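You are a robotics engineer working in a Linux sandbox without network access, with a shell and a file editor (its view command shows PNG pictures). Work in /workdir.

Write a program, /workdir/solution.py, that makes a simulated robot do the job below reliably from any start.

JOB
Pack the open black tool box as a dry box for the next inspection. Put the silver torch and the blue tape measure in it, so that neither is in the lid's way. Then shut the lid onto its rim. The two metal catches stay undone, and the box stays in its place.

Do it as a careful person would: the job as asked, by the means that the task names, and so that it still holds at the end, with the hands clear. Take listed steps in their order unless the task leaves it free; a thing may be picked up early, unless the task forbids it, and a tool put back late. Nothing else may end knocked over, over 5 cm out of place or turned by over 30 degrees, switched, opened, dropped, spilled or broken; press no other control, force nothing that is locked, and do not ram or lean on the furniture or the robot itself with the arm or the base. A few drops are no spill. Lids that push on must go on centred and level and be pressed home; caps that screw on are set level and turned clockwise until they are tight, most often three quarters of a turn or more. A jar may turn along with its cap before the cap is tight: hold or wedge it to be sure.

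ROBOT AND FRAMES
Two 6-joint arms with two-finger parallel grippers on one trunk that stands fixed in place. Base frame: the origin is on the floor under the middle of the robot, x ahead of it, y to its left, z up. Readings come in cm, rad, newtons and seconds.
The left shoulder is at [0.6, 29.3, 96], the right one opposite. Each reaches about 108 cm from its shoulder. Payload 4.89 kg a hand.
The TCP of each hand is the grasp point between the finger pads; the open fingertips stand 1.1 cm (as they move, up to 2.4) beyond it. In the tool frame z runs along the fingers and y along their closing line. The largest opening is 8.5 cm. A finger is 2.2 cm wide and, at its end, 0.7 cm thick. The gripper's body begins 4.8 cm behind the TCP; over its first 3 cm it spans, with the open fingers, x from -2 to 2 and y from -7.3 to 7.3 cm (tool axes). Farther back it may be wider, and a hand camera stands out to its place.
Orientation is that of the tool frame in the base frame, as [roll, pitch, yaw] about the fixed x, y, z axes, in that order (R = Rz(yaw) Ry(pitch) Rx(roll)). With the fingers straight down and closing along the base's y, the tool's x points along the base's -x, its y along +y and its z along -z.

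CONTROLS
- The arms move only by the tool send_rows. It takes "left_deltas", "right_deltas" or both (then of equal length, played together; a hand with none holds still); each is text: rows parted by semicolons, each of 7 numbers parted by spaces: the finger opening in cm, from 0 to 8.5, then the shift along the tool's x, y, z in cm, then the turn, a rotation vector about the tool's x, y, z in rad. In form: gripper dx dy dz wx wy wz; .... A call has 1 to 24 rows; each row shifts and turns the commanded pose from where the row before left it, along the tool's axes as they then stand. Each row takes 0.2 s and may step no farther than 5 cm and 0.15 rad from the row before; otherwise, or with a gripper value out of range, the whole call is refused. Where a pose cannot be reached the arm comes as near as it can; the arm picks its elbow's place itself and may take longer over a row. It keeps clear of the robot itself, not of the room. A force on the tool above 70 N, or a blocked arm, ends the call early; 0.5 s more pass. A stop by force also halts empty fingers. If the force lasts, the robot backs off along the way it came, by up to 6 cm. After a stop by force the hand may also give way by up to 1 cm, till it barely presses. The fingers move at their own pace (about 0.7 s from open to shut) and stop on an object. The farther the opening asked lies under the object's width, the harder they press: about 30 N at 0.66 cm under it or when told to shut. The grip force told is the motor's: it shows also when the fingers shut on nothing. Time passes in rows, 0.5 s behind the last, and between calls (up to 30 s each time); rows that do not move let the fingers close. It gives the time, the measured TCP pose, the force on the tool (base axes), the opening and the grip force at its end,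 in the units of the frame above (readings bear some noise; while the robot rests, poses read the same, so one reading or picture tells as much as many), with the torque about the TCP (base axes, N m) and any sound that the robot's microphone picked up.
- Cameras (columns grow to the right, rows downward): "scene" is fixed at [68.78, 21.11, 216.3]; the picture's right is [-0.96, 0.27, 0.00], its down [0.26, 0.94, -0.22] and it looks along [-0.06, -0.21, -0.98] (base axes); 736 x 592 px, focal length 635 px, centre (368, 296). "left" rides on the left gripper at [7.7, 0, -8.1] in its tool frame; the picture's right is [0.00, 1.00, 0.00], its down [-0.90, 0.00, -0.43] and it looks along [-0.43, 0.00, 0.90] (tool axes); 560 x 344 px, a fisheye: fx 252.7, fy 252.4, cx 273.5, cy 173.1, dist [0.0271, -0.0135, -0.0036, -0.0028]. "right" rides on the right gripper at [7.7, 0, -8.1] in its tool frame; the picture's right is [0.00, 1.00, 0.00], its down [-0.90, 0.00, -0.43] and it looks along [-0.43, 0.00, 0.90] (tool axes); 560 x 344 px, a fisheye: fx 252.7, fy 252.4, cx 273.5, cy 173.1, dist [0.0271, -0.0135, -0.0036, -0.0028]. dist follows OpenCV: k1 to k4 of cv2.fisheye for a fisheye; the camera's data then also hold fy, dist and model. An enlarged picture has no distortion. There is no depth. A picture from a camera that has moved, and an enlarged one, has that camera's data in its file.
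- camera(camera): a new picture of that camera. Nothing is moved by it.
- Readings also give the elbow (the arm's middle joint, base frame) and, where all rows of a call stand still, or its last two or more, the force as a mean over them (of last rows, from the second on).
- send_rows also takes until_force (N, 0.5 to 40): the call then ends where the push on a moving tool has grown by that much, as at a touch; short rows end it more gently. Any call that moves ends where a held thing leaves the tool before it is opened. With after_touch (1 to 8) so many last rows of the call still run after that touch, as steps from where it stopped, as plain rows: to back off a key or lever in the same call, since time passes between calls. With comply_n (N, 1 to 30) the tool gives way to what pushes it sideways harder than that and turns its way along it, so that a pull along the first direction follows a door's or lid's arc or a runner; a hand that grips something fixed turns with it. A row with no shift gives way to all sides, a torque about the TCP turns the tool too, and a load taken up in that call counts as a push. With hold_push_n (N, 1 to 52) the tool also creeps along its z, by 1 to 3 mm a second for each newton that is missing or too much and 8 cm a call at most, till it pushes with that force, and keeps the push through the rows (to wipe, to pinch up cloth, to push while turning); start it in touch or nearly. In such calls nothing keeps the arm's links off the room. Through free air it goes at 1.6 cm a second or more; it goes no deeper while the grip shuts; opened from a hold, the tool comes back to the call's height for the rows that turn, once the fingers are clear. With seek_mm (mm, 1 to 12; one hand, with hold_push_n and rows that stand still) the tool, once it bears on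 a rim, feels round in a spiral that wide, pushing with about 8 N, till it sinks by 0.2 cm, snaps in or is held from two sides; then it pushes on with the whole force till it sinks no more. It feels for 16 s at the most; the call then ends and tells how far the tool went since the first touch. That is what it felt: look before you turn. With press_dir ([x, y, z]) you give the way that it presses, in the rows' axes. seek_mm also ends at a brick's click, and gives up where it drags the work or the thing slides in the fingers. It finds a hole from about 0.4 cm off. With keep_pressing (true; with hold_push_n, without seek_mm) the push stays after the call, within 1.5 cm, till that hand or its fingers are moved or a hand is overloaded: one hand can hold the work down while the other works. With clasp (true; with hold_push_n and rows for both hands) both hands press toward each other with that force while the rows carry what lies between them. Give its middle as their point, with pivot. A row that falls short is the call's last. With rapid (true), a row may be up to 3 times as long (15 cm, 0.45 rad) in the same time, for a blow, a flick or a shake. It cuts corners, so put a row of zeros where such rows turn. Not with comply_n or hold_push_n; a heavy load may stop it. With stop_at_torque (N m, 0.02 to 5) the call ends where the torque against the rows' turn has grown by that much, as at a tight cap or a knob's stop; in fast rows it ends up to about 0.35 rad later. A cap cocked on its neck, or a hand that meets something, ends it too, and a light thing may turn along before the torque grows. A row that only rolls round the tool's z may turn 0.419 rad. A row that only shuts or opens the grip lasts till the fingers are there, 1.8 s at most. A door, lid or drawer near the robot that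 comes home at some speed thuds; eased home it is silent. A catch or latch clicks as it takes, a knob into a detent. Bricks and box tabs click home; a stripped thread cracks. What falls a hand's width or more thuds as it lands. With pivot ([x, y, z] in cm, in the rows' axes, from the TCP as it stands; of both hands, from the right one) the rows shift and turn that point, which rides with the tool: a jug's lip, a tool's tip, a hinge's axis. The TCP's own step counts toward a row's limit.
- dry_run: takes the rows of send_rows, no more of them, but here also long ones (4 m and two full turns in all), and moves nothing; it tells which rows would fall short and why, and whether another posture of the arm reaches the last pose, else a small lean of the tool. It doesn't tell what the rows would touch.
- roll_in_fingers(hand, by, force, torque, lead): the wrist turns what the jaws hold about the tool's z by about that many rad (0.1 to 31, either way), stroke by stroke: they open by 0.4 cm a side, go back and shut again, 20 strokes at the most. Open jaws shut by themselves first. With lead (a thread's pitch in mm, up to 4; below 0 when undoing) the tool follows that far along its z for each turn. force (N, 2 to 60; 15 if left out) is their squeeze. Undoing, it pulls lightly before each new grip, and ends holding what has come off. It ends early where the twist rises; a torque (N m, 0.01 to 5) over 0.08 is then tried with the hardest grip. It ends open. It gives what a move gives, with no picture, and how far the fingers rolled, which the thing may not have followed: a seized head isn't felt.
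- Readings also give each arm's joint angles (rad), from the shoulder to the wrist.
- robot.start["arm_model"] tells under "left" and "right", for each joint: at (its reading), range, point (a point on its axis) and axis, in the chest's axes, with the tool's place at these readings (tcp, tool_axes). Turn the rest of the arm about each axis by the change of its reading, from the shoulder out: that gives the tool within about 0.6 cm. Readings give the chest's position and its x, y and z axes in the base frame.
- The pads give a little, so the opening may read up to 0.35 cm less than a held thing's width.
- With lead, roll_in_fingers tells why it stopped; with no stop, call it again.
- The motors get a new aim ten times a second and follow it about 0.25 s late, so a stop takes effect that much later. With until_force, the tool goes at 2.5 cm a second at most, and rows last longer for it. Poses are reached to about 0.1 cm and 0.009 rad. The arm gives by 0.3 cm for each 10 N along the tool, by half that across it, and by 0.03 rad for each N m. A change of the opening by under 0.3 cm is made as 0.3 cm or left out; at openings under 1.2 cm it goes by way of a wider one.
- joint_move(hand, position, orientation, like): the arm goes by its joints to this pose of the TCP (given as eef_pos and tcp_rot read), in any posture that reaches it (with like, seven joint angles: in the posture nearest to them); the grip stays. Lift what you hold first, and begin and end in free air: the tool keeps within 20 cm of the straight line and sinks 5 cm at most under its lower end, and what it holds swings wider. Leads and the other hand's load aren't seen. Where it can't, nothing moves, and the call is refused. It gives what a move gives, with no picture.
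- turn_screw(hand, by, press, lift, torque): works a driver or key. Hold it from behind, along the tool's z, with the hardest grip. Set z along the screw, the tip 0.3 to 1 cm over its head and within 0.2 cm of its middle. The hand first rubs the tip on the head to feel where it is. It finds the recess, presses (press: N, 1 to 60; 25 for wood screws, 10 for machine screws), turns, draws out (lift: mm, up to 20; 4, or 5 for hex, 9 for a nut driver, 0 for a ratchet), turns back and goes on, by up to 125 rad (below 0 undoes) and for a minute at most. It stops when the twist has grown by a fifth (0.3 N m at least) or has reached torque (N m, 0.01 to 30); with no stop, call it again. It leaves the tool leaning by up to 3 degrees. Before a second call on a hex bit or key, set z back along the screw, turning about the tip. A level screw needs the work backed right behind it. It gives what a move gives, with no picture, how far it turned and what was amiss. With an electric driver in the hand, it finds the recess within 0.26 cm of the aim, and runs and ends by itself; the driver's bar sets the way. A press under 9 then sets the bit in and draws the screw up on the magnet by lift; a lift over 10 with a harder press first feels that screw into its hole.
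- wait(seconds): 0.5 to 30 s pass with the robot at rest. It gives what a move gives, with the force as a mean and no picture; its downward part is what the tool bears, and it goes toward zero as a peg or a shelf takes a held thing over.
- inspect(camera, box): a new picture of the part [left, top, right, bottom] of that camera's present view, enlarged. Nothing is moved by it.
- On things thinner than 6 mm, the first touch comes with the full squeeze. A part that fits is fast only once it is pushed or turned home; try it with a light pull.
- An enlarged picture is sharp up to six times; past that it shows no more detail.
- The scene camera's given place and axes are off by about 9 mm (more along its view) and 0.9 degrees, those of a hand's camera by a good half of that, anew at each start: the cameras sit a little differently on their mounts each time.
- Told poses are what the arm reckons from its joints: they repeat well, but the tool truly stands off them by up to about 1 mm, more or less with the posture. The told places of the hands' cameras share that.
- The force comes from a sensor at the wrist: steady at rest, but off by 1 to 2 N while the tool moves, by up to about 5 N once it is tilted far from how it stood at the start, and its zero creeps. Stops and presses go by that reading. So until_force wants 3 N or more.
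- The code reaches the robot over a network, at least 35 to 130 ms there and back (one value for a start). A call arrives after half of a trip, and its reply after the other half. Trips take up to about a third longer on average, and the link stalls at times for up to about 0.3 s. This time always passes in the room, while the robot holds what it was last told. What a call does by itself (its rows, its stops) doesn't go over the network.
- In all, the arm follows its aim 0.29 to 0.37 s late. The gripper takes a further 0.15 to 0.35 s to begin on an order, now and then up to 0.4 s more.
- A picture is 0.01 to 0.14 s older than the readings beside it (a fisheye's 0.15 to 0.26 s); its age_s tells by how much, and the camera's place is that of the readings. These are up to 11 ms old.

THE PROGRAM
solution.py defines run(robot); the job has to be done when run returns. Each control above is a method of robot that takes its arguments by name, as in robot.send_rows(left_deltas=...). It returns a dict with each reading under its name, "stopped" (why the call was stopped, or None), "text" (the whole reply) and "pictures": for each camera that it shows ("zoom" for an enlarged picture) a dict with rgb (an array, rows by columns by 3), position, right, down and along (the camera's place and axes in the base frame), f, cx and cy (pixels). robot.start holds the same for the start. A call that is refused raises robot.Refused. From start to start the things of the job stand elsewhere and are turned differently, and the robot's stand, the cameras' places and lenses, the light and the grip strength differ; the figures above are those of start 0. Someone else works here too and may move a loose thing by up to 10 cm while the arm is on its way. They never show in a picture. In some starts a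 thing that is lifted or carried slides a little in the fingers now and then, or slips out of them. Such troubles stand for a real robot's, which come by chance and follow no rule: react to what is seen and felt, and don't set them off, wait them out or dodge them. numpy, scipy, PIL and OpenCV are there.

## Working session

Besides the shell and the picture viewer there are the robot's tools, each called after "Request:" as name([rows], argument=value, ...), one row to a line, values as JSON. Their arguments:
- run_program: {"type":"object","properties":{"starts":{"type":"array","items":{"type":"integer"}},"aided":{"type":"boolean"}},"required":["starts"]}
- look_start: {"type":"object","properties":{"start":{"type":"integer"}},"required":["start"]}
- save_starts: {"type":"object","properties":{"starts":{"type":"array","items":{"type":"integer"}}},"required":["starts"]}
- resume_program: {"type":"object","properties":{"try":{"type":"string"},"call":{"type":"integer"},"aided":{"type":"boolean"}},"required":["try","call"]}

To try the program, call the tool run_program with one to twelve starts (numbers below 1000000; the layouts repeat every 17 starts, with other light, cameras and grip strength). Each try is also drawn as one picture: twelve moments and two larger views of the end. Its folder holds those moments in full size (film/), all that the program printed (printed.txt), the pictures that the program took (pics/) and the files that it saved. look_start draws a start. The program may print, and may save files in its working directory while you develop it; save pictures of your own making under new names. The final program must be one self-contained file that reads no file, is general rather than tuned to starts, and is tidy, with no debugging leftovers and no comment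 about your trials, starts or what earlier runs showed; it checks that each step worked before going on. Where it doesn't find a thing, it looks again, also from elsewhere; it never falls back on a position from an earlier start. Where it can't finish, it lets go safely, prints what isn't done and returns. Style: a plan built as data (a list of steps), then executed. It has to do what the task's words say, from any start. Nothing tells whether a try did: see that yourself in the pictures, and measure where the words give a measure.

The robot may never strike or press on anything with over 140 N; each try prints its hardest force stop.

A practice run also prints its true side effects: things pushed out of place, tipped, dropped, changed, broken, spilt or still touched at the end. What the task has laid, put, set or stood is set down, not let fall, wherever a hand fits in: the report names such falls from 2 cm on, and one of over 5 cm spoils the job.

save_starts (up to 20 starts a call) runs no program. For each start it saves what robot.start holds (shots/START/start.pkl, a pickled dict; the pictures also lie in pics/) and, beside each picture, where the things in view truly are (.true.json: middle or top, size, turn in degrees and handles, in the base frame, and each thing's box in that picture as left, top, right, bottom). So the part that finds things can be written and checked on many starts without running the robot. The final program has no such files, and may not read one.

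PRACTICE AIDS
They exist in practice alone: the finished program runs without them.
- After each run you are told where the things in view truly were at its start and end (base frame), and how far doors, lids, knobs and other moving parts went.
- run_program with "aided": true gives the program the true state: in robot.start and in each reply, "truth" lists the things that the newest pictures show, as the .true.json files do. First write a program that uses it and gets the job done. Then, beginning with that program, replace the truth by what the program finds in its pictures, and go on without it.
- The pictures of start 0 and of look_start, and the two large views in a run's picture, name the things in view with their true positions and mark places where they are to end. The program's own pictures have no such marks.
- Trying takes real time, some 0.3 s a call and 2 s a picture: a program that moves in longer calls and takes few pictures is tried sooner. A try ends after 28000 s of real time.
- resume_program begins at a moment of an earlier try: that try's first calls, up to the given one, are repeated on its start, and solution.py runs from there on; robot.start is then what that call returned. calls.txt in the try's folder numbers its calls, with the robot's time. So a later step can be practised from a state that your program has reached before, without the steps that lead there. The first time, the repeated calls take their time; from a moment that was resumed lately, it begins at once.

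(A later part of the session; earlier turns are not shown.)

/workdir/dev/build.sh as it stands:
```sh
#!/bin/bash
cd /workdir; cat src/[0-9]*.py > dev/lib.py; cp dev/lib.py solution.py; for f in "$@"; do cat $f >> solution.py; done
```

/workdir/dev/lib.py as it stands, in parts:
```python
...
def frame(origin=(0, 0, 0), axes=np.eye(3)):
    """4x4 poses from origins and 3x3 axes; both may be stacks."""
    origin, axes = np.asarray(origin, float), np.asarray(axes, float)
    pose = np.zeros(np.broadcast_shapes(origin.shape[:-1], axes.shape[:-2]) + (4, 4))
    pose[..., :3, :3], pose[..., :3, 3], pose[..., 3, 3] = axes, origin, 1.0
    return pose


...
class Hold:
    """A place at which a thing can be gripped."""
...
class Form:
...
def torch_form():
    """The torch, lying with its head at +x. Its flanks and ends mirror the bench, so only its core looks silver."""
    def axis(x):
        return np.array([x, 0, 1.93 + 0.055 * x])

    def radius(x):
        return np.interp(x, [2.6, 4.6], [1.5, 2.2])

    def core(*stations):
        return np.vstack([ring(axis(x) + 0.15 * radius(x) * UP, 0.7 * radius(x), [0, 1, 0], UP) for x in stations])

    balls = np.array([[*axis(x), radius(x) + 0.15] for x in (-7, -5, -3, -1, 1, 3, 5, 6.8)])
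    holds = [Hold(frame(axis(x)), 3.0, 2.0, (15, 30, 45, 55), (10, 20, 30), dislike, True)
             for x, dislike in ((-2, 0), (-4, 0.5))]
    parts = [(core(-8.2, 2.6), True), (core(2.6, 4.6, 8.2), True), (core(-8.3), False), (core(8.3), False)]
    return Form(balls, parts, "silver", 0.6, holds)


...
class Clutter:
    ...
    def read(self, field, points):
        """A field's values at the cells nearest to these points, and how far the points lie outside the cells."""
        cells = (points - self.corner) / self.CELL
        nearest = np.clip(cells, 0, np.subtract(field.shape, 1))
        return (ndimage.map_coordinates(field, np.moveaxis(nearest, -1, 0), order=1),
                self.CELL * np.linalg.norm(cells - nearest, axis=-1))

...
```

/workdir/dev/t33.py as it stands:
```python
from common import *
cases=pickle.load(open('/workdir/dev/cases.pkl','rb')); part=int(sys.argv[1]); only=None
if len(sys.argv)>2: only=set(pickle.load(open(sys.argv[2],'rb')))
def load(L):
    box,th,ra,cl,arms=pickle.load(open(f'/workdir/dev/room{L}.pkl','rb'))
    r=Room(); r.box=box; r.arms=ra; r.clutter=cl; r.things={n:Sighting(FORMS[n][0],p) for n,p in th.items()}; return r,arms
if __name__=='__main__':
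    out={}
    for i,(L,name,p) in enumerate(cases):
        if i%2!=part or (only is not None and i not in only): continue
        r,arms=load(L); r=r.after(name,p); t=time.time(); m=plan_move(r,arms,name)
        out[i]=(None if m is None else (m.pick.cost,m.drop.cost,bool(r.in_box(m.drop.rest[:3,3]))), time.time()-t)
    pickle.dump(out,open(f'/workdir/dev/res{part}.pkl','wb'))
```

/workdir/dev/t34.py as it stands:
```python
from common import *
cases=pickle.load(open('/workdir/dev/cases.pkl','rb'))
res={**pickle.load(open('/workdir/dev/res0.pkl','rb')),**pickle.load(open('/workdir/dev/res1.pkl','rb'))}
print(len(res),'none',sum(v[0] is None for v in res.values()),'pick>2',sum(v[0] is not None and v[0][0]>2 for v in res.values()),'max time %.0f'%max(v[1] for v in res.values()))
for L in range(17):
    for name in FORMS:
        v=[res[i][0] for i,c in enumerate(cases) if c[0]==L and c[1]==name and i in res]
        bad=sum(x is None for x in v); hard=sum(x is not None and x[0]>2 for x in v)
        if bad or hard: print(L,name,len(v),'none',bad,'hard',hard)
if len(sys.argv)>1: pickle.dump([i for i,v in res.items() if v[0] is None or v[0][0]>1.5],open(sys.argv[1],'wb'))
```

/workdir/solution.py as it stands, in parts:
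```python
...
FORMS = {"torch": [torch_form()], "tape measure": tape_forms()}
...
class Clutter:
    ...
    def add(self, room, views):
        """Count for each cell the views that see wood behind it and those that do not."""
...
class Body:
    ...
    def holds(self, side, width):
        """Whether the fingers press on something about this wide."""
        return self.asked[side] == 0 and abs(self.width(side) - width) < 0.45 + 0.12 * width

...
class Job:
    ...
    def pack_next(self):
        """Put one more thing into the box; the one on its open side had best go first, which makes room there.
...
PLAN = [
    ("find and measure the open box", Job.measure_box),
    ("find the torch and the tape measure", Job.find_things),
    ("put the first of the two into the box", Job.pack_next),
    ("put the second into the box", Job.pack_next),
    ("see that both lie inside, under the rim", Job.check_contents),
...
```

View /workdir/view/a.png

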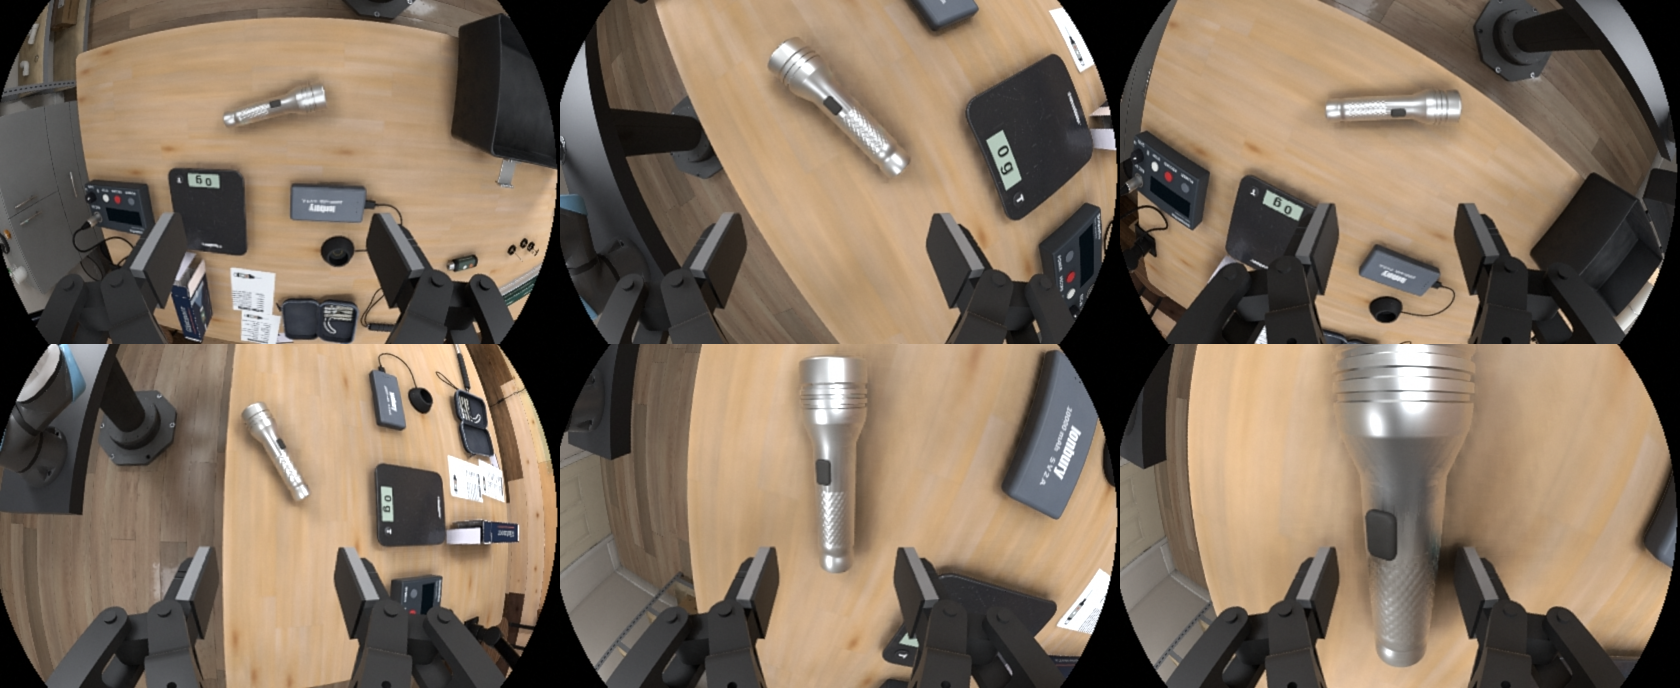

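```bash
cd /workdir && cp -r src dev/src_v2 && python - <<'EOF'
p='src/20_shapes.py'; s=open(p).read()
old='''    holds = [Hold(frame(axis(x)), 3.0, 2.0, (15, 30, 45, 55), (10, 20, 30), dislike, True)
             for x, dislike in ((-2, 0), (-4, 0.5))]
'''
new='''    holds = [Hold(frame(axis(x)), 2 * radius(x), 2.0, (15, 30, 45, 55), (10, 20, 25), dislike, True)
             for x, dislike in ((-2, 0), (-4, 0.5), (-6.2, 1.5), (6.4, 1.5))]     # all of them off the switch
'''
assert old in s
open(p,'w').write(s.replace(old,new))
EOF
cat src/[0-9]*.py > dev/lib.py; cd dev; cp res0.pkl res0_v2.pkl; cp res1.pkl res1_v2.pkl; (python t33.py 0 & python t33.py 1; wait); python t34.py; cat hook.py
```

```text
816 none 9 pick>2 19 max time 15
3 torch 24 none 1 hard 2
4 torch 24 none 0 hard 1
4 tape measure 24 none 0 hard 1
5 torch 24 none 0 hard 4
6 tape measure 24 none 4 hard 3
9 torch 24 none 3 hard 3
15 torch 24 none 1 hard 4
16 tape measure 24 none 0 hard 1


# ---- dev hook
import pickle as _pickle, time as _time, traceback as _tb
class _Spy:
    def __init__(s, robot):
        s._r = robot; s.start = robot.start; s.Refused = robot.Refused; s.log = []
    def __getattr__(s, name):
        f = getattr(s._r, name)
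        def call(**kw):
            r = f(**kw); s.log.append((name, kw, r))
            if r.get('stopped') and 'as much as was asked' not in r['stopped']: _say('[stopped]', r['stopped'][:90])
            for l in r.get('text', '').split('\n'):
                if 'heard' in l or 'out of reach' in l: _say('[!]', l[:170])
            return r
        return call
_spy = None; _lines = []
def _say(*a): _lines.append(' '.join(str(x) for x in ('#%d' % len(_spy.log),) + a))
def _wrap(owner, name, tell):
    f = owner[name] if isinstance(owner, dict) else getattr(owner, name)
    def g(*a, **k):
        r = f(*a, **k)
        try: t = tell(r, *a, **k)
        except Exception as e: t = 'tell failed %r' % e
        if t: _say(name, t)
        return r
    if isinstance(owner, dict): owner[name] = g
    else: setattr(owner, name, g)
def _lidnow(b): return [t.get('now') for t in b.reading.get('truth', []) if t['name'] == 'tool box lid']
def _sg(r, name): return '%s %s yaw %.0f form %d score %.2f' % (name[:4], r.place.round(1), np.degrees(yaw_of(r.pose)), [f is r.form for f in FORMS[name]].index(True), r.score)
_wrap(globals(), 'find_again', lambda r, room, v, name, e: 'spot %s off %.1f %.0f' % (_sg(r, name), np.linalg.norm(r.place - e.place), np.degrees((yaw_of(r.pose) - yaw_of(e.pose) + np.pi) % (2 * np.pi) - np.pi)))
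_wrap(Job, 'locate', lambda r, s, name, v: 'spot ' + _sg(s.room.things[name], name))
_wrap(Job, 'measure_box', lambda r, s: '%s %.1f %.2f' % (s.room.box[:3, 3].round(2), np.degrees(yaw_of(s.room.box)), outline_support(s.survey, s.room.box, LID_OPEN)))
_wrap(Body, 'grip', lambda r, s, side, o: 'width %.2f' % s.width(side) if o == 0 else None)
_wrap(Job, 'move_thing', lambda r, *a: None if r else 'False')
_wrap(Job, 'set_down', lambda r, s, d: '%s off %s' % (r, (s.body.pose(d.side) - d.way[0])[:3, 3].round(2)))
_wrap(globals(), 'plan_packing', lambda r, room, arms, w: '%s NONE' % w if r is None else '%s %s hold %d cost %.2f+%.2f to %s' % (r.name[:4], r.pick.side, [h is r.pick.hold for h in room.things[r.name].form.holds].index(True), r.pick.cost, r.drop.cost, r.drop.rest[:3, 3].round(1)))
_wrap(globals(), 'plan_lid', lambda r, *a: 'NONE' if r is None else '%s %s' % (r[0], r[1][1].kind))
_wrap(globals(), 'measure_lid', lambda r, v, box: '%.0f shift %s support %.2f' % (np.degrees(r[0]), (r[1] - box)[:2, 3].round(2), r[2]))
_wrap(Body, 'glide', lambda r, *a, **k: r)
_inlid = [False]
_wrap(Body, 'follow', lambda r, s, side, *a, **k: ('%s F %s w %.2f lid %s' % (r and r[:18], s.reading[side + '_ft_force'], s.width(side), _lidnow(s))) if _inlid[0] or (r and k.get('until_force') == TOUCH) else None)
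_lead = Job.lead_lid
def _lead2(s, *a):
    _inlid[0] = True; _lead(s, *a); _inlid[0] = False
Job.lead_lid = _lead2
PLAN[0] = (PLAN[0][0], Job.measure_box)
_run = run
def run(robot):
    global _spy
    np.set_printoptions(precision=2, suppress=True, linewidth=160)
    _spy = _Spy(robot); t = _time.process_time(); _lines.clear()
    globals()['print'] = lambda *a: _say(*a)
    try: _run(_spy)
    except Exception: _say(_tb.format_exc())
    del globals()['print']
    open('trace.txt', 'w').write('\n'.join(_lines) + '\n')
    print('\n'.join(l for l in _lines if any(k in l for k in ('[', 'glide', 'Stopped', 'slipped', 'moved', 'Traceback', 'False', 'NONE')) and not any(k in l for k in ('spot', 'measure_box', 'set_down True', 'follow None', 'measure_lid 0')) and ('plan_packing' not in l or 'NONE' in l))[-900:])
    print('cpu %.1f' % (_time.process_time() - t), _lines[-1])
    _pickle.dump((robot.start, _spy.log), open('log.pkl', 'wb'))
```

```bash
cd /workdir && cat > dev/force_head.py <<'EOF'
FORMS["torch"][0].holds[3].dislike = -0.2
for _h in FORMS["torch"][0].holds[:3]: _h.dislike += 2
EOF
cat > dev/force_tail.py <<'EOF'
FORMS["torch"][0].holds[2].dislike = -0.2
for _i in (0, 1, 3): FORMS["torch"][0].holds[_i].dislike += 2
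EOF
cat > dev/force_roll.py <<'EOF'
_grips = grips
def grips(hold, opening):
    t, h, c = _grips(hold, opening)
    return [t, h, c + 3 * (hold.round and hold.rolls != ()) * (np.abs((np.linalg.inv(hold.frame) @ t)[:, 2, 1]) < 0.41)]
EOF
cat > dev/only_torch.py <<'EOF'
def _torch(job):
    job.laid.add("tape measure"); f = job.is_packed
    job.is_packed = lambda name: name != "torch" or f(name)
    job.pack_next()
PLAN[2:] = [("torch", _torch)]
EOF
dev/build.sh dev/hook.py dev/force_head.py dev/only_torch.py; tail -8 solution.py
```

```text
    _pickle.dump((robot.start, _spy.log), open('log.pkl', 'wb'))
FORMS["torch"][0].holds[3].dislike = -0.2
for _h in FORMS["torch"][0].holds[:3]: _h.dislike += 2
def _torch(job):
    job.laid.add("tape measure"); f = job.is_packed
    job.is_packed = lambda name: name != "torch" or f(name)
    job.pack_next()
PLAN[2:] = [("torch", _torch)]
```

Request:
run_program(starts=[20,22,32,112], aided=true)

```text
start 20: the program ran to its end; ended at 154 s after 66 calls; force stops 0; side effects: none; picture: runs/027_start20/film.png
truly, at the start (base frame, cm): torch middle [60.5, -24.3, 95.2], turned 19.0 degrees; tool box middle [67.6, 2.0, 99.1], turned -90.0 degrees; tape measure middle [74.3, 31.0, 96.3], turned -65.0 degrees; tool box lid middle [85.6, 2.0, 114.8], turned to 105.0 degrees (shut 0.0, open 105.0); right tool box catch middle [54.5, -9.2, 101.4], turned to 90.0 degrees (shut 0.0, open 90.0); left tool box catch middle [54.5, 13.2, 101.4], turned to 90.0 degrees (shut 0.0, open 90.0)
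truly, at the end (base frame, cm): torch middle [70.2, -3.8, 95.6], turned -76.0 degrees; tool box middle [67.6, 2.0, 99.1], turned -90.0 degrees; tape measure middle [74.3, 31.0, 96.3], turned -65.0 degrees; tool box lid middle [85.6, 2.0, 114.8], turned to 105.0 degrees (shut 0.0, open 105.0); right tool box catch middle [54.5, -9.2, 101.4], turned to 90.0 degrees (shut 0.0, open 90.0); left tool box catch middle [54.5, 13.2, 101.4], turned to 90.0 degrees (shut 0.0, open 90.0); inspection camera middle [97.0, -8.9, 94.3], turned -82.0 degrees; cradle plug middle [83.0, -34.0, 94.1], turned 90.0 degrees; cradle lead middle [88.8, -29.5, 93.3]; hook tip middle [95.5, 8.5, 96.0], turned -122.0 degrees; magnet tip middle [94.0, 13.0, 95.6], turned -117.0 degrees; power bank middle [83.0, -41.5, 94.1], turned 90.0 degrees; charging cradle middle [93.5, -38.5, 94.4], turned -90.0 degrees; mirror tip middle [95.5, 17.5, 95.2], turned -113.0 degrees
truly, parts that move: tool box lid turns from 0 (shut) to 105 (open) degrees: 105 at the start, 105 to 105 on the way, 105 at the end; right tool box catch turns from 0 (shut) to 90 (open) degrees: 90 at the start, 90 to 90 on the way, 90 at the end; left tool box catch turns from 0 (shut) to 90 (open) degrees: 90 at the start, 90 to 90 on the way, 90 at the end; kitchen scale tare button slides from 0 (shut) to 2 (open) mm: -0 at the start, -0 to -0 on the way, -0 at the end; long carton flap turns from 0 (shut) to 150 (open) degrees: 104.9 at the start, 104.9 to 104.9 on the way, 104.9 at the end; meter power button slides from 0 (shut) to 2 (open) mm: -0 at the start, -0 to -0 on the way, -0 at the end

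cpu 17.3 #66 Done: torch.

start 22: the program ran to its end; ended at 156 s after 66 calls; force stops 0; side effects: none; picture: runs/027_start22/film.png
truly, at the start (base frame, cm): torch middle [64.9, -26.5, 95.2], turned 17.0 degrees; tool box middle [70.0, -4.7, 99.1], turned 7.0 degrees; tape measure middle [74.7, 34.8, 96.3], turned -165.0 degrees; tool box lid middle [67.7, 13.1, 114.8], turned to 105.0 degrees (shut 0.0, open 105.0); left tool box catch middle [60.7, -19.1, 101.4], turned to 90.0 degrees (shut 0.0, open 90.0)
truly, at the end (base frame, cm): torch middle [64.4, -6.8, 95.3], turned 20.0 degrees; tool box middle [70.0, -4.7, 99.1], turned 7.0 degrees; tape measure middle [74.7, 34.8, 96.3], turned -165.0 degrees; tool box lid middle [67.7, 13.1, 114.8], turned to 105.0 degrees (shut 0.0, open 105.0); right tool box catch middle [82.9, -16.2, 101.4], turned to 90.0 degrees (shut 0.0, open 90.0); left tool box catch middle [60.7, -19.1, 101.4], turned to 90.0 degrees (shut 0.0, open 90.0); inspection camera middle [97.0, -8.9, 94.3], turned -82.0 degrees; hook tip middle [95.5, 8.5, 96.0], turned -122.0 degrees; magnet tip middle [94.0, 13.0, 95.6], turned -117.0 degrees; cradle lead middle [88.8, -29.5, 93.3]; cradle plug middle [83.0, -34.0, 94.1], turned 90.0 degrees; mirror tip middle [95.5, 17.5, 95.2], turned -113.0 degrees; power bank middle [83.0, -41.5, 94.1], turned 90.0 degrees
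truly, parts that move: tool box lid turns from 0 (shut) to 105 (open) degrees: 105 at the start, 105 to 105 on the way, 105 at the end; left tool box catch turns from 0 (shut) to 90 (open) degrees: 90 at the start, 90 to 90 on the way, 90 at the end; right tool box catch turns from 0 (shut) to 90 (open) degrees: 90 at the start, 90 to 90 on the way, 90 at the end; long carton flap turns from 0 (shut) to 150 (open) degrees: 104.9 at the start, 104.9 to 104.9 on the way, 104.9 at the end; meter power button slides from 0 (shut) to 2 (open) mm: -0 at the start, -0 to -0 on the way, -0 at the end; zip case lid turns from 0 (shut) to 178 (open) degrees: 167.3 at the start, 167.3 to 167.3 on the way, 167.3 at the end; kitchen scale tare button slides from 0 (shut) to 2 (open) mm: -0 at the start, -0 to -0 on the way, -0 at the end; camera box inner flap turns from 0 (shut) to 150 (open) degrees: 93 at the start, 93 to 93 on the way, 93 at the end

cpu 16.2 #66 Done: torch.

start 32: the program ran to its end; ended at 158 s after 64 calls; force stops 0; side effects: none; picture: runs/027_start32/film.png
truly, at the start (base frame, cm): torch middle [72.1, -25.3, 95.2], turned -171.0 degrees; tool box middle [75.3, 1.9, 99.1], turned -94.0 degrees; tape measure middle [59.2, 41.4, 96.3], turned 50.0 degrees; tool box lid middle [93.2, 0.8, 114.8], turned to 105.0 degrees (shut 0.0, open 105.0)
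truly, at the end (base frame, cm): torch middle [77.1, -4.9, 95.6], turned 86.0 degrees; tool box middle [75.3, 1.9, 99.1], turned -94.0 degrees; tape measure middle [59.2, 41.4, 96.3], turned 50.0 degrees; tool box lid middle [93.2, 0.8, 114.8], turned to 105.0 degrees (shut 0.0, open 105.0); left tool box catch middle [62.9, 13.9, 101.4], turned to 90.0 degrees (shut 0.0, open 90.0); right tool box catch middle [61.6, -8.5, 101.4], turned to 90.0 degrees (shut 0.0, open 90.0); inspection camera middle [97.0, -3.9, 94.3], turned -82.0 degrees; hook tip middle [95.5, 13.5, 96.0], turned -122.0 degrees; magnet tip middle [94.0, 18.0, 95.6], turned -117.0 degrees; mirror tip middle [95.5, 22.5, 95.2], turned -113.0 degrees; cradle plug middle [83.0, -29.0, 94.1], turned 90.0 degrees; clear packing tray middle [108.3, 21.3, 93.7], turned -73.0 degrees; power bank middle [83.0, -36.5, 94.1], turned 90.0 degrees; charging cradle middle [93.5, -33.5, 94.4], turned -90.0 degrees
truly, parts that move: tool box lid turns from 0 (shut) to 105 (open) degrees: 105 at the start, 105 to 105 on the way, 105 at the end; left tool box catch turns from 0 (shut) to 90 (open) degrees: 90 at the start, 90 to 90 on the way, 90 at the end; right tool box catch turns from 0 (shut) to 90 (open) degrees: 90 at the start, 90 to 90 on the way, 90 at the end; kitchen scale tare button slides from 0 (shut) to 2 (open) mm: -0 at the start, -0 to -0 on the way, -0 at the end

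cpu 17.0 #64 Done: torch.

start 112: the program ran to its end; ended at 153 s after 64 calls; force stops 0; side effects: none; picture: runs/027_start112/film.png
truly, at the start (base frame, cm): torch middle [66.8, -40.9, 95.2], turned 105.0 degrees; tool box middle [61.2, 10.3, 99.1], turned 87.0 degrees; tape measure middle [66.2, 39.1, 96.3], turned -152.0 degrees; tool box lid middle [43.3, 11.1, 114.8], turned to 105.0 degrees (shut 0.0, open 105.0)
truly, at the end (base frame, cm): torch middle [60.7, 4.4, 95.6], turned 101.0 degrees; tool box middle [61.2, 10.3, 99.1], turned 87.0 degrees; tape measure middle [66.2, 39.1, 96.3], turned -152.0 degrees; tool box lid middle [43.3, 11.1, 114.8], turned to 105.0 degrees (shut 0.0, open 105.0); left tool box catch middle [73.8, -1.5, 101.4], turned to 90.0 degrees (shut 0.0, open 90.0); right tool box catch middle [74.8, 20.9, 101.4], turned to 90.0 degrees (shut 0.0, open 90.0); magnet tip middle [94.0, 23.0, 95.6], turned -117.0 degrees; hook tip middle [95.5, 18.5, 96.0], turned -122.0 degrees; inspection camera middle [97.0, 1.1, 94.3], turned -82.0 degrees; mirror tip middle [95.5, 27.5, 95.2], turned -113.0 degrees
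truly, parts that move: tool box lid turns from 0 (shut) to 105 (open) degrees: 105 at the start, 105 to 105 on the way, 105 at the end; left tool box catch turns from 0 (shut) to 90 (open) degrees: 90 at the start, 90 to 90 on the way, 90 at the end; right tool box catch turns from 0 (shut) to 90 (open) degrees: 90 at the start, 90 to 90 on the way, 90 at the end; kitchen scale tare button slides from 0 (shut) to 2 (open) mm: -0 at the start, -0 to -0 on the way, -0 at the end; camera box dust flap turns from 0 (shut) to 140 (open) degrees: 88.8 at the start, 88.8 to 88.8 on the way, 88.8 at the end; recorder power button slides from 0 (shut) to 2 (open) mm: -0 at the start, -0 to -0 on the way, -0 at the end; record button slides from 0 (shut) to 2 (open) mm: -0 at the start, -0 to -0 on the way, -0 at the end; stop button slides from 0 (shut) to 2 (open) mm: -0 at the start, -0 to -0 on the way, -0 at the end

cpu 22.4 #64 Done: torch.
```

```bash
cd /workdir && for s in 20 22 32 112; do echo == $s; grep -v "locate\|measure_box" runs/027_start$s/trace.txt; done
```

```text
== 20
#27 Done: find and measure the open box.
#40 Done: find the torch and the tape measure.
#40 plan_packing torc right hold 3 cost 1.45+0.58 to [70.  -4.  93.4]
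#45 find_again spot torc [ 60.4 -24.   93. ] yaw 21 form 0 score 0.86 off 0.4 2
#46 plan_packing torc right hold 3 cost 2.15+0.58 to [70.  -4.  93.4]
#50 find_again spot torc [ 60.4 -24.   93. ] yaw 21 form 0 score 0.87 off 0.0 -0
#53 find_again spot torc [ 60.8 -24.   93. ] yaw 19 form 0 score 0.74 off 0.4 -2
#54 grip width 4.38
#62 set_down True off [ 0.    0.   -0.12]
#66 find_again spot torc [70.  -3.4 93.4] yaw -77 form 0 score 1.18 off 0.6 -2
#66 Done: torch.
== 22
#27 Done: find and measure the open box.
#40 Done: find the torch and the tape measure.
#40 plan_packing torc right hold 3 cost -0.20+0.24 to [64.3 -7.1 93.6]
#45 find_again spot torc [ 64.4 -33.9  93.2] yaw 6 form 0 score 0.90 off 7.4 -11
#46 plan_packing torc right hold 3 cost -0.20+0.30 to [64.3 -7.1 93.6]
#50 find_again spot torc [ 64.6 -33.7  93.2] yaw 6 form 0 score 0.90 off 0.3 -0
#53 find_again spot torc [ 63.2 -33.9  93.2] yaw 6 form 0 score 0.79 off 1.4 -0
#54 grip width 4.40
#62 set_down True off [ 0.01  0.02 -0.03]
#66 find_again spot torc [64.1 -7.1 93.6] yaw 23 form 0 score 0.99 off 0.2 -0
#66 Done: torch.
== 32
#26 Done: find and measure the open box.
#39 Done: find the torch and the tape measure.
#39 plan_packing torc right hold 3 cost -0.15+0.45 to [77.2 -4.5 93.5]
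#44 find_again spot torc [ 71.8 -25.1  93.1] yaw -171 form 0 score 0.71 off 0.4 0
#47 find_again spot torc [ 70.  -24.9  93.1] yaw -167 form 0 score 0.52 off 1.8 4
#50 find_again spot torc [ 71.8 -25.1  93.1] yaw -171 form 0 score 0.71 off 0.0 0
#52 grip width 4.32
#60 set_down True off [-0.01  0.05 -0.1 ]
#64 find_again spot torc [77.  -4.7 93.5] yaw 87 form 0 score 0.83 off 0.3 -0
#64 Done: torch.
== 112
#25 Done: find and measure the open box.
#38 Done: find the torch and the tape measure.
#38 plan_packing torc right hold 3 cost -0.13+0.39 to [60.6  4.3 93.3]
#43 find_again spot torc [ 62.4 -36.5  92.9] yaw 109 form 0 score 0.86 off 6.2 4
#44 plan_packing torc right hold 3 cost -0.13+0.39 to [60.6  4.3 93.3]
#48 find_again spot torc [ 62.6 -36.9  92.9] yaw 109 form 0 score 0.86 off 0.4 -0
#51 find_again spot torc [ 62.6 -36.7  92.9] yaw 111 form 0 score 0.79 off 0.2 2
#52 grip width 4.36
#60 set_down True off [-0.05  0.01  0.03]
#64 find_again spot torc [60.6  4.7 93.3] yaw 100 form 0 score 0.93 off 0.4 -2
#64 Done: torch.
```

```bash
cd /workdir && python - <<'EOF'
import cv2,numpy as np,glob
rows=[]
for s in (20,22,32,112):
    f=[x for x in sorted(glob.glob(f'runs/027_start{s}/pics/*.png')) if 'scene' not in x][-3:]
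    rows.append(np.hstack([cv2.imread(x) for x in f]))
im=np.vstack(rows); im=np.clip(255*(im/255.)**0.7,0,255).astype(np.uint8)
cv2.imwrite('view/a.png',cv2.resize(im,None,fx=.75,fy=.75,interpolation=cv2.INTER_AREA))
EOF
```

```text
(no output)
```

View /workdir/view/a.png

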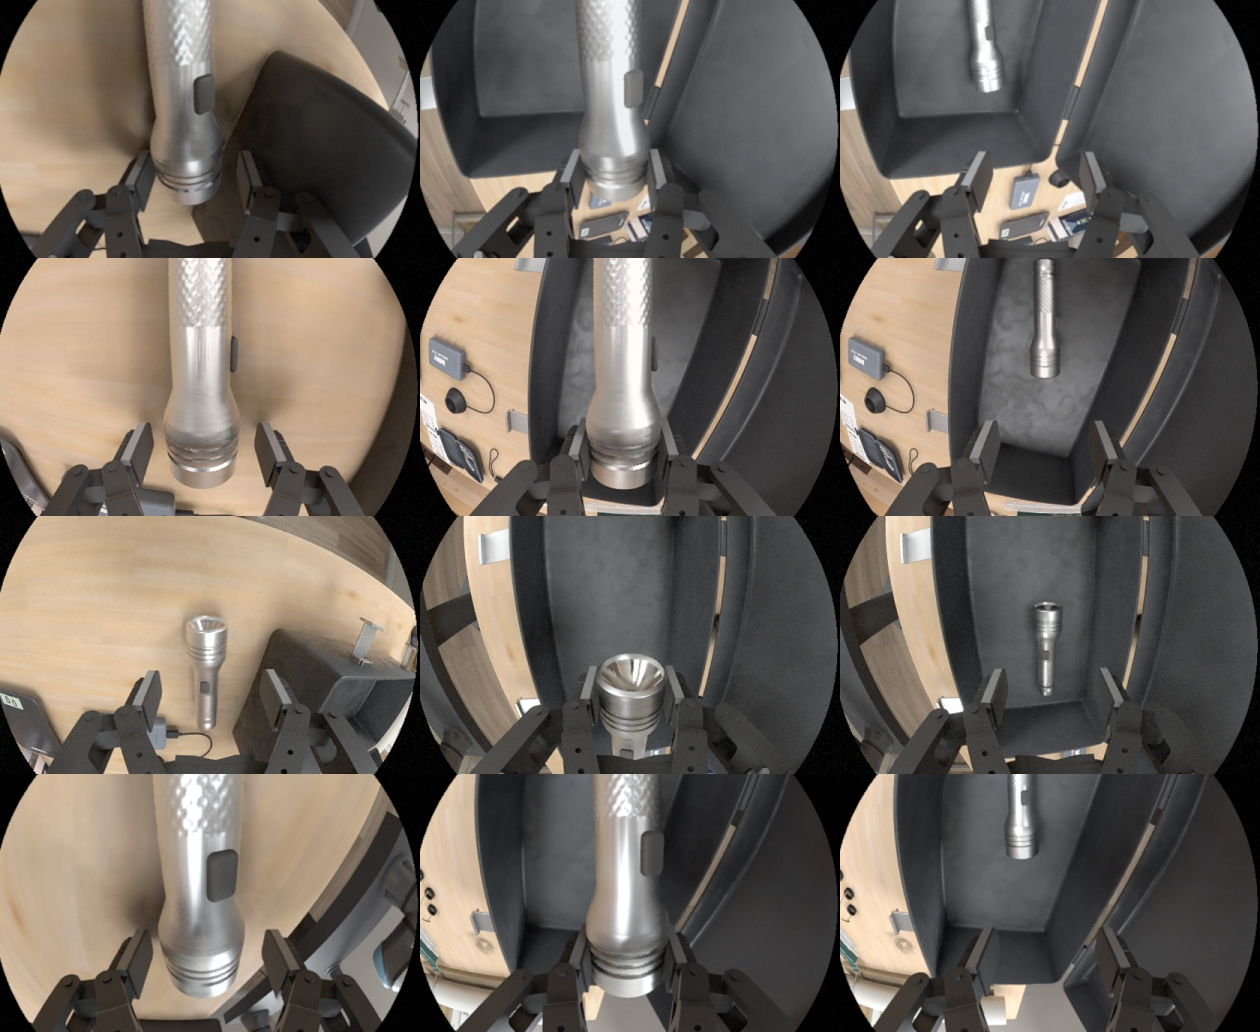

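```bash
cd /workdir && dev/build.sh dev/hook.py dev/force_tail.py dev/only_torch.py
```

```text
(no output)
```

Request:
run_program(starts=[22,26,102], aided=true)

```text
start 22: the program ran to its end; ended at 147 s after 61 calls; force stops 0; side effects: none; picture: runs/028_start22/film.png
truly, at the start (base frame, cm): torch middle [64.9, -26.5, 95.2], turned 17.0 degrees; tool box middle [70.0, -4.7, 99.1], turned 7.0 degrees; tape measure middle [74.7, 34.8, 96.3], turned -165.0 degrees; tool box lid middle [67.7, 13.1, 114.8], turned to 105.0 degrees (shut 0.0, open 105.0); left tool box catch middle [60.7, -19.1, 101.4], turned to 90.0 degrees (shut 0.0, open 90.0)
truly, at the end (base frame, cm): torch middle [75.0, -2.0, 95.6], turned 21.0 degrees; tool box middle [70.0, -4.7, 99.1], turned 7.0 degrees; tape measure middle [74.7, 34.8, 96.3], turned -165.0 degrees; tool box lid middle [67.7, 13.1, 114.8], turned to 105.0 degrees (shut 0.0, open 105.0); left tool box catch middle [60.7, -19.1, 101.4], turned to 90.0 degrees (shut 0.0, open 90.0); right tool box catch middle [82.9, -16.2, 101.4], turned to 90.0 degrees (shut 0.0, open 90.0); inspection camera middle [97.0, -8.9, 94.3], turned -82.0 degrees; hook tip middle [95.5, 8.5, 96.0], turned -122.0 degrees; magnet tip middle [94.0, 13.0, 95.6], turned -117.0 degrees; cradle lead middle [88.8, -29.5, 93.3]; cradle plug middle [83.0, -34.0, 94.1], turned 90.0 degrees; mirror tip middle [95.5, 17.5, 95.2], turned -113.0 degrees; power bank middle [83.0, -41.5, 94.1], turned 90.0 degrees
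truly, parts that move: tool box lid turns from 0 (shut) to 105 (open) degrees: 105 at the start, 105 to 105 on the way, 105 at the end; left tool box catch turns from 0 (shut) to 90 (open) degrees: 90 at the start, 90 to 90 on the way, 90 at the end; right tool box catch turns from 0 (shut) to 90 (open) degrees: 90 at the start, 90 to 90 on the way, 90 at the end; long carton flap turns from 0 (shut) to 150 (open) degrees: 104.9 at the start, 104.9 to 104.9 on the way, 104.9 at the end; meter power button slides from 0 (shut) to 2 (open) mm: -0 at the start, -0 to -0 on the way, -0 at the end

cpu 17.1 #61 Done: torch.

start 26: the program ran to its end; ended at 281 s after 115 calls; force stops 0; side effects: none; picture: runs/028_start26/film.png
truly, at the start (base frame, cm): torch middle [59.9, -29.0, 95.2], turned 19.0 degrees; tool box middle [68.4, -7.6, 99.1], turned 177.0 degrees; tape measure middle [76.8, 16.7, 96.3], turned -58.0 degrees; tool box lid middle [67.4, -25.5, 114.8], turned to 105.0 degrees (shut 0.0, open 105.0); right tool box catch middle [58.0, 6.1, 101.4], turned to 90.0 degrees (shut 0.0, open 90.0)
truly, at the end (base frame, cm): torch middle [65.0, -7.9, 95.6], turned -4.0 degrees; tool box middle [68.4, -7.6, 99.1], turned 177.0 degrees; tape measure middle [76.8, 16.7, 96.3], turned -58.0 degrees; tool box lid middle [67.4, -25.5, 114.8], turned to 105.0 degrees (shut 0.0, open 105.0); right tool box catch middle [58.0, 6.1, 101.4], turned to 90.0 degrees (shut 0.0, open 90.0); left tool box catch middle [80.4, 4.8, 101.4], turned to 90.0 degrees (shut 0.0, open 90.0); cradle plug middle [83.0, -29.0, 94.1], turned 90.0 degrees; cradle lead middle [88.8, -24.5, 93.3]; camera power button middle [96.8, -2.2, 95.6], slid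 to -0.0 (shut 0.0, open 0.2); camera light button middle [97.0, -3.9, 95.6], slid to -0.0 (shut 0.0, open 0.2); power bank middle [83.0, -36.5, 94.1], turned 90.0 degrees; inspection camera middle [97.0, -3.9, 94.3], turned -82.0 degrees
truly, parts that move: tool box lid turns from 0 (shut) to 105 (open) degrees: 105 at the start, 105 to 105 on the way, 105 at the end; right tool box catch turns from 0 (shut) to 90 (open) degrees: 90 at the start, 90 to 90 on the way, 90 at the end; left tool box catch turns from 0 (shut) to 90 (open) degrees: 90 at the start, 90 to 90 on the way, 90 at the end; kitchen scale tare button slides from 0 (shut) to 2 (open) mm: -0 at the start, -0 to -0 on the way, -0 at the end; recorder power button slides from 0 (shut) to 2 (open) mm: -0 at the start, -0 to -0 on the way, -0 at the end; camera box dust flap turns from 0 (shut) to 140 (open) degrees: 88.8 at the start, 88.8 to 88.8 on the way, 88.8 at the end; camera box inner flap turns from 0 (shut) to 150 (open) degrees: 93 at the start, 93 to 93 on the way, 93 at the end; camera power button slides from 0 (shut) to 2 (open) mm: -0 at the start, -0 to -0 on the way, -0 at the end
#78 [stopped] stopped in row 5 (left hand): the held thing left the tool; the commanded pose is now the 
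#78 [!] heard: thud
#78 glide stopped in row 5 (left hand): the held thing left the tool; the commanded pose is now the measured one
#78 The torch has slipped out of the fingers.
#79 move_thing False
cpu 31.2 #115 Done: torch.

start 102: the program ran to its end; ended at 158 s after 65 calls; force stops 0; side effects: none; picture: runs/028_start102/film.png
truly, at the start (base frame, cm): torch middle [71.0, -37.2, 95.2], turned 143.0 degrees; tool box middle [72.6, -3.0, 99.1], turned -88.0 degrees; tape measure middle [61.6, 36.6, 96.3], turned -46.0 degrees; tool box lid middle [90.6, -2.4, 114.8], turned to 105.0 degrees (shut 0.0, open 105.0); left tool box catch middle [59.2, 7.7, 101.4], turned to 90.0 degrees (shut 0.0, open 90.0)
truly, at the end (base frame, cm): torch middle [73.2, -6.3, 95.6], turned 91.0 degrees; tool box middle [72.6, -3.0, 99.1], turned -88.0 degrees; tape measure middle [61.6, 36.6, 96.3], turned -46.0 degrees; tool box lid middle [90.6, -2.4, 114.8], turned to 105.0 degrees (shut 0.0, open 105.0); right tool box catch middle [59.9, -14.7, 101.4], turned to 90.0 degrees (shut 0.0, open 90.0); left tool box catch middle [59.2, 7.7, 101.4], turned to 90.0 degrees (shut 0.0, open 90.0); cradle plug middle [88.0, -29.0, 94.1], turned 90.0 degrees; cradle lead middle [93.8, -24.5, 93.3]; power bank middle [88.0, -36.5, 94.1], turned 90.0 degrees; charging cradle middle [98.5, -33.5, 94.4], turned -90.0 degrees; hook tip middle [100.5, 13.5, 96.0], turned -122.0 degrees; magnet tip middle [99.0, 18.0, 95.6], turned -117.0 degrees
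truly, parts that move: tool box lid turns from 0 (shut) to 105 (open) degrees: 105 at the start, 105 to 105 on the way, 105 at the end; left tool box catch turns from 0 (shut) to 90 (open) degrees: 90 at the start, 90 to 90 on the way, 90 at the end; right tool box catch turns from 0 (shut) to 90 (open) degrees: 90 at the start, 90 to 90 on the way, 90 at the end; kitchen scale tare button slides from 0 (shut) to 2 (open) mm: -0 at the start, -0 to -0 on the way, -0 at the end; camera box inner flap turns from 0 (shut) to 150 (open) degrees: 93 at the start, 93 to 93 on the way, 93 at the end; camera box dust flap turns from 0 (shut) to 140 (open) degrees: 88.8 at the start, 88.8 to 88.8 on the way, 88.8 at the end; recorder power button slides from 0 (shut) to 2 (open) mm: -0 at the start, -0 to -0 on the way, -0 at the end; camera box end flap turns from 0 (shut) to 160 (open) degrees: 90 at the start, 90 to 90 on the way, 90 at the end

cpu 18.8 #65 Done: torch.
```

```bash
cd /workdir && for s in 22 26 102; do echo == $s; grep -v "measure_box" runs/028_start$s/trace.txt | cut -c1-130; done; dev/build.sh dev/hook.py dev/force_roll.py dev/only_torch.py
```

```text
== 22
#27 Done: find and measure the open box.
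#33 locate spot torc [ 64.8 -26.4  93.1] yaw 17 form 0 score 0.86
#40 locate spot tape [74.5 34.7 93.1] yaw -169 form 0 score 0.68
#40 Done: find the torch and the tape measure.
#40 plan_packing torc right hold 2 cost -0.01+0.40 to [75.7 -1.6 93.5]
#45 find_again spot torc [ 65.6 -26.2  93.1] yaw 17 form 0 score 0.80 off 0.8 -0
#48 find_again spot torc [ 66.4 -25.8  93.1] yaw 17 form 0 score 0.76 off 0.9 -0
#49 grip width 2.97
#57 set_down True off [-0.01 -0.07  0.05]
#61 find_again spot torc [75.1 -2.  93.5] yaw 23 form 0 score 0.87 off 0.7 -0
#61 Done: torch.
== 26
#26 Done: find and measure the open box.
#32 locate spot torc [ 59.6 -29.   93.2] yaw 19 form 0 score 0.73
#40 locate spot tape [76.8 16.5 93.2] yaw -58 form 0 score 0.70
#40 Done: find the torch and the tape measure.
#40 plan_packing torc right hold 2 cost 0.60+2.75 to [61.5 36.  93.2]
#45 find_again spot torc [ 60.6 -28.4  93.2] yaw 19 form 0 score 0.55 off 1.2 -0
#48 find_again spot torc [ 59.6 -29.   93.2] yaw 0 form 0 score 0.00 off 0.0 -19
#51 find_again spot torc [ 60.6 -28.4  93.2] yaw 19 form 0 score 0.55 off 1.2 -0
#53 grip width 3.00
#62 set_down True off [ 0.02 -0.09  0.07]
#66 find_again spot torc [61.3 36.6 93.2] yaw 90 form 0 score 0.87 off 0.6 -0
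#66 plan_packing torc left hold 2 cost -0.20+0.54 to [65.2 -7.9 93.6]
#72 find_again spot torc [61.1 36.6 93.2] yaw 90 form 0 score 0.82 off 0.2 -0
#75 find_again spot torc [61.1 35.2 93.2] yaw 90 form 0 score 0.67 off 1.4 -0
#76 grip width 2.96
#78 [stopped] stopped in row 5 (left hand): the held thing left the tool; the commanded pose is now the 
#78 [!] heard: thud
#78 glide stopped in row 5 (left hand): the held thing left the tool; the commanded pose is now the measured one
#78 The torch has slipped out of the fingers.
#79 move_thing False
#90 locate spot torc [63.  25.5 93.2] yaw 79 form 0 score 0.83
#90 plan_packing torc left hold 2 cost -0.20+0.44 to [65.2 -7.9 93.6]
#95 find_again spot torc [62.7 25.7 93.2] yaw 79 form 0 score 0.87 off 0.3 -0
#98 find_again spot torc [62.5 23.9 93.2] yaw 79 form 0 score 0.67 off 1.8 -0
#101 find_again spot torc [62.7 25.7 93.2] yaw 79 form 0 score 0.86 off 0.0 -0
#103 grip width 2.96
#111 set_down True off [ 0.06 -0.04  0.02]
#115 find_again spot torc [65.2 -7.9 93.6] yaw -5 form 0 score 0.96 off 0.0 -2
#115 Done: torch.
== 102
#27 Done: find and measure the open box.
#33 locate spot torc [ 70.8 -37.2  92.9] yaw 144 form 0 score 0.85
#40 locate spot tape [61.6 36.4 92.9] yaw -49 form 0 score 0.58
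#40 Done: find the torch and the tape measure.
#40 plan_packing torc right hold 2 cost -0.20+0.36 to [73.1 -6.  93.3]
#45 find_again spot torc [ 70.8 -37.2  92.9] yaw 144 form 0 score 0.83 off 0.0 -0
#48 find_again spot torc [ 72.2 -38.2  92.9] yaw 144 form 0 score 0.58 off 1.7 -0
#51 find_again spot torc [ 70.6 -36.9  92.9] yaw 144 form 0 score 0.84 off 0.3 -0
#53 grip width 3.00
#61 set_down True off [0.02 0.02 0.04]
#65 find_again spot torc [73.1 -5.8 93.3] yaw 92 form 0 score 1.06 off 0.2 -0
#65 Done: torch.
```

Request:
run_program(starts=[20,32,36], aided=true)

```text
start 20: the program ran to its end; ended at 154 s after 65 calls; force stops 0; side effects: none; picture: runs/029_start20/film.png
truly, at the start (base frame, cm): torch middle [60.5, -24.3, 95.2], turned 19.0 degrees; tool box middle [67.6, 2.0, 99.1], turned -90.0 degrees; tape measure middle [74.3, 31.0, 96.3], turned -65.0 degrees; tool box lid middle [85.6, 2.0, 114.8], turned to 105.0 degrees (shut 0.0, open 105.0); right tool box catch middle [54.5, -9.2, 101.4], turned to 90.0 degrees (shut 0.0, open 90.0); left tool box catch middle [54.5, 13.2, 101.4], turned to 90.0 degrees (shut 0.0, open 90.0)
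truly, at the end (base frame, cm): torch middle [72.6, -3.9, 95.6], turned -92.0 degrees; tool box middle [67.6, 2.0, 99.1], turned -90.0 degrees; tape measure middle [74.3, 31.0, 96.3], turned -65.0 degrees; tool box lid middle [85.6, 2.0, 114.8], turned to 105.0 degrees (shut 0.0, open 105.0); right tool box catch middle [54.5, -9.2, 101.4], turned to 90.0 degrees (shut 0.0, open 90.0); left tool box catch middle [54.5, 13.2, 101.4], turned to 90.0 degrees (shut 0.0, open 90.0); inspection camera middle [97.0, -8.9, 94.3], turned -82.0 degrees; hook tip middle [95.5, 8.5, 96.0], turned -122.0 degrees; magnet tip middle [94.0, 13.0, 95.6], turned -117.0 degrees; mirror tip middle [95.5, 17.5, 95.2], turned -113.0 degrees; cradle lead middle [88.8, -29.5, 93.3]; cradle plug middle [83.0, -34.0, 94.1], turned 90.0 degrees
truly, parts that move: tool box lid turns from 0 (shut) to 105 (open) degrees: 105 at the start, 105 to 105 on the way, 105 at the end; right tool box catch turns from 0 (shut) to 90 (open) degrees: 90 at the start, 90 to 90 on the way, 90 at the end; left tool box catch turns from 0 (shut) to 90 (open) degrees: 90 at the start, 90 to 90 on the way, 90 at the end; kitchen scale tare button slides from 0 (shut) to 2 (open) mm: -0 at the start, -0 to -0 on the way, -0 at the end; long carton flap turns from 0 (shut) to 150 (open) degrees: 104.9 at the start, 104.9 to 104.9 on the way, 104.9 at the end; meter power button slides from 0 (shut) to 2 (open) mm: -0 at the start, -0 to -0 on the way, -0 at the end

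cpu 17.7 #65 Done: torch.

start 32: the program ran to its end; ended at 160 s after 63 calls; force stops 0; side effects: none; picture: runs/029_start32/film.png
truly, at the start (base frame, cm): torch middle [72.1, -25.3, 95.2], turned -171.0 degrees; tool box middle [75.3, 1.9, 99.1], turned -94.0 degrees; tape measure middle [59.2, 41.4, 96.3], turned 50.0 degrees; tool box lid middle [93.2, 0.8, 114.8], turned to 105.0 degrees (shut 0.0, open 105.0)
truly, at the end (base frame, cm): torch middle [80.0, -1.6, 95.6], turned 87.0 degrees; tool box middle [75.3, 1.9, 99.1], turned -94.0 degrees; tape measure middle [59.2, 41.4, 96.3], turned 50.0 degrees; tool box lid middle [93.2, 0.8, 114.8], turned to 105.0 degrees (shut 0.0, open 105.0); right tool box catch middle [61.6, -8.5, 101.4], turned to 90.0 degrees (shut 0.0, open 90.0); left tool box catch middle [62.9, 13.9, 101.4], turned to 90.0 degrees (shut 0.0, open 90.0); cradle lead middle [88.8, -24.5, 93.3]; hook tip middle [95.5, 13.5, 96.0], turned -122.0 degrees; cradle plug middle [83.0, -29.0, 94.1], turned 90.0 degrees; magnet tip middle [94.0, 18.0, 95.6], turned -117.0 degrees; mirror tip middle [95.5, 22.5, 95.2], turned -113.0 degrees; power bank middle [83.0, -36.5, 94.1], turned 90.0 degrees; charging cradle middle [93.5, -33.5, 94.4], turned -90.0 degrees; wrist cord middle [110.4, -23.1, 93.2]; clear packing tray middle [108.3, 21.3, 93.7], turned -73.0 degrees; lid pocket cord middle [109.2, -31.1, 95.0]
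truly, parts that move: tool box lid turns from 0 (shut) to 105 (open) degrees: 105 at the start, 105 to 105 on the way, 105 at the end; left tool box catch turns from 0 (shut) to 90 (open) degrees: 90 at the start, 90 to 90 on the way, 90 at the end; right tool box catch turns from 0 (shut) to 90 (open) degrees: 90 at the start, 90 to 90 on the way, 90 at the end; kitchen scale tare button slides from 0 (shut) to 2 (open) mm: -0 at the start, -0 to -0 on the way, -0 at the end

cpu 17.8 #63 Done: torch.

start 36: the program ran to its end; ended at 212 s after 90 calls; force stops 0; side effects: none; picture: runs/029_start36/film.png
truly, at the start (base frame, cm): torch middle [57.8, -48.5, 95.2], turned 63.0 degrees; tool box middle [69.9, 5.8, 99.1], turned -103.0 degrees; tape measure middle [56.8, 43.0, 96.3], turned 88.0 degrees; tool box lid middle [87.4, 1.7, 114.8], turned to 105.0 degrees (shut 0.0, open 105.0); right tool box catch middle [54.6, -2.2, 101.4], turned to 90.0 degrees (shut 0.0, open 90.0); left tool box catch middle [59.7, 19.6, 101.4], turned to 90.0 degrees (shut 0.0, open 90.0)
truly, at the end (base frame, cm): torch middle [71.2, -0.5, 95.6], turned 109.0 degrees; tool box middle [69.9, 5.8, 99.1], turned -103.0 degrees; tape measure middle [56.8, 43.0, 96.3], turned 88.0 degrees; tool box lid middle [87.4, 1.7, 114.8], turned to 105.0 degrees (shut 0.0, open 105.0); right tool box catch middle [54.6, -2.2, 101.4], turned to 90.0 degrees (shut 0.0, open 90.0); left tool box catch middle [59.7, 19.6, 101.4], turned to 90.0 degrees (shut 0.0, open 90.0); inspection camera middle [92.0, -3.9, 94.3], turned -82.0 degrees; cradle lead middle [83.8, -24.5, 93.3]; cradle plug middle [78.0, -29.0, 94.1], turned 93.0 degrees; magnet tip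 middle [89.0, 18.0, 95.6], turned -117.0 degrees; mirror tip middle [90.5, 22.5, 95.2], turned -113.0 degrees; power bank middle [78.0, -36.5, 94.1], turned 106.0 degrees; charging cradle middle [88.5, -33.5, 94.4], turned -90.0 degrees; wrist cord middle [105.4, -23.1, 93.2]
truly, parts that move: tool box lid turns from 0 (shut) to 105 (open) degrees: 105 at the start, 105 to 105 on the way, 105 at the end; right tool box catch turns from 0 (shut) to 90 (open) degrees: 90 at the start, 90 to 90 on the way, 90 at the end; left tool box catch turns from 0 (shut) to 90 (open) degrees: 90 at the start, 90 to 90 on the way, 90 at the end; kitchen scale tare button slides from 0 (shut) to 2 (open) mm: -0 at the start, -0 to -0 on the way, -0 at the end; camera box dust flap turns from 0 (shut) to 140 (open) degrees: 88.8 at the start, 88.8 to 88.8 on the way, 88.8 at the end; camera box inner flap turns from 0 (shut) to 150 (open) degrees: 93 at the start, 93 to 93 on the way, 93 at the end; recorder power button slides from 0 (shut) to 2 (open) mm: -0 at the start, -0 to -0 on the way, -0 at the end; record button slides from 0 (shut) to 2 (open) mm: -0 at the start, -0 to -0 on the way, -0 at the end
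#58 [stopped] stopped in row 13 (right hand): the held thing left the tool; the commanded pose is now th
#58 [!] heard: thud
#58 glide stopped in row 13 (right hand): the held thing left the tool; the commanded pose is now the measured one
#58 The torch has slipped out of the fingers.
#59 move_thing False
cpu 23.8 #90 Done: torch.
```

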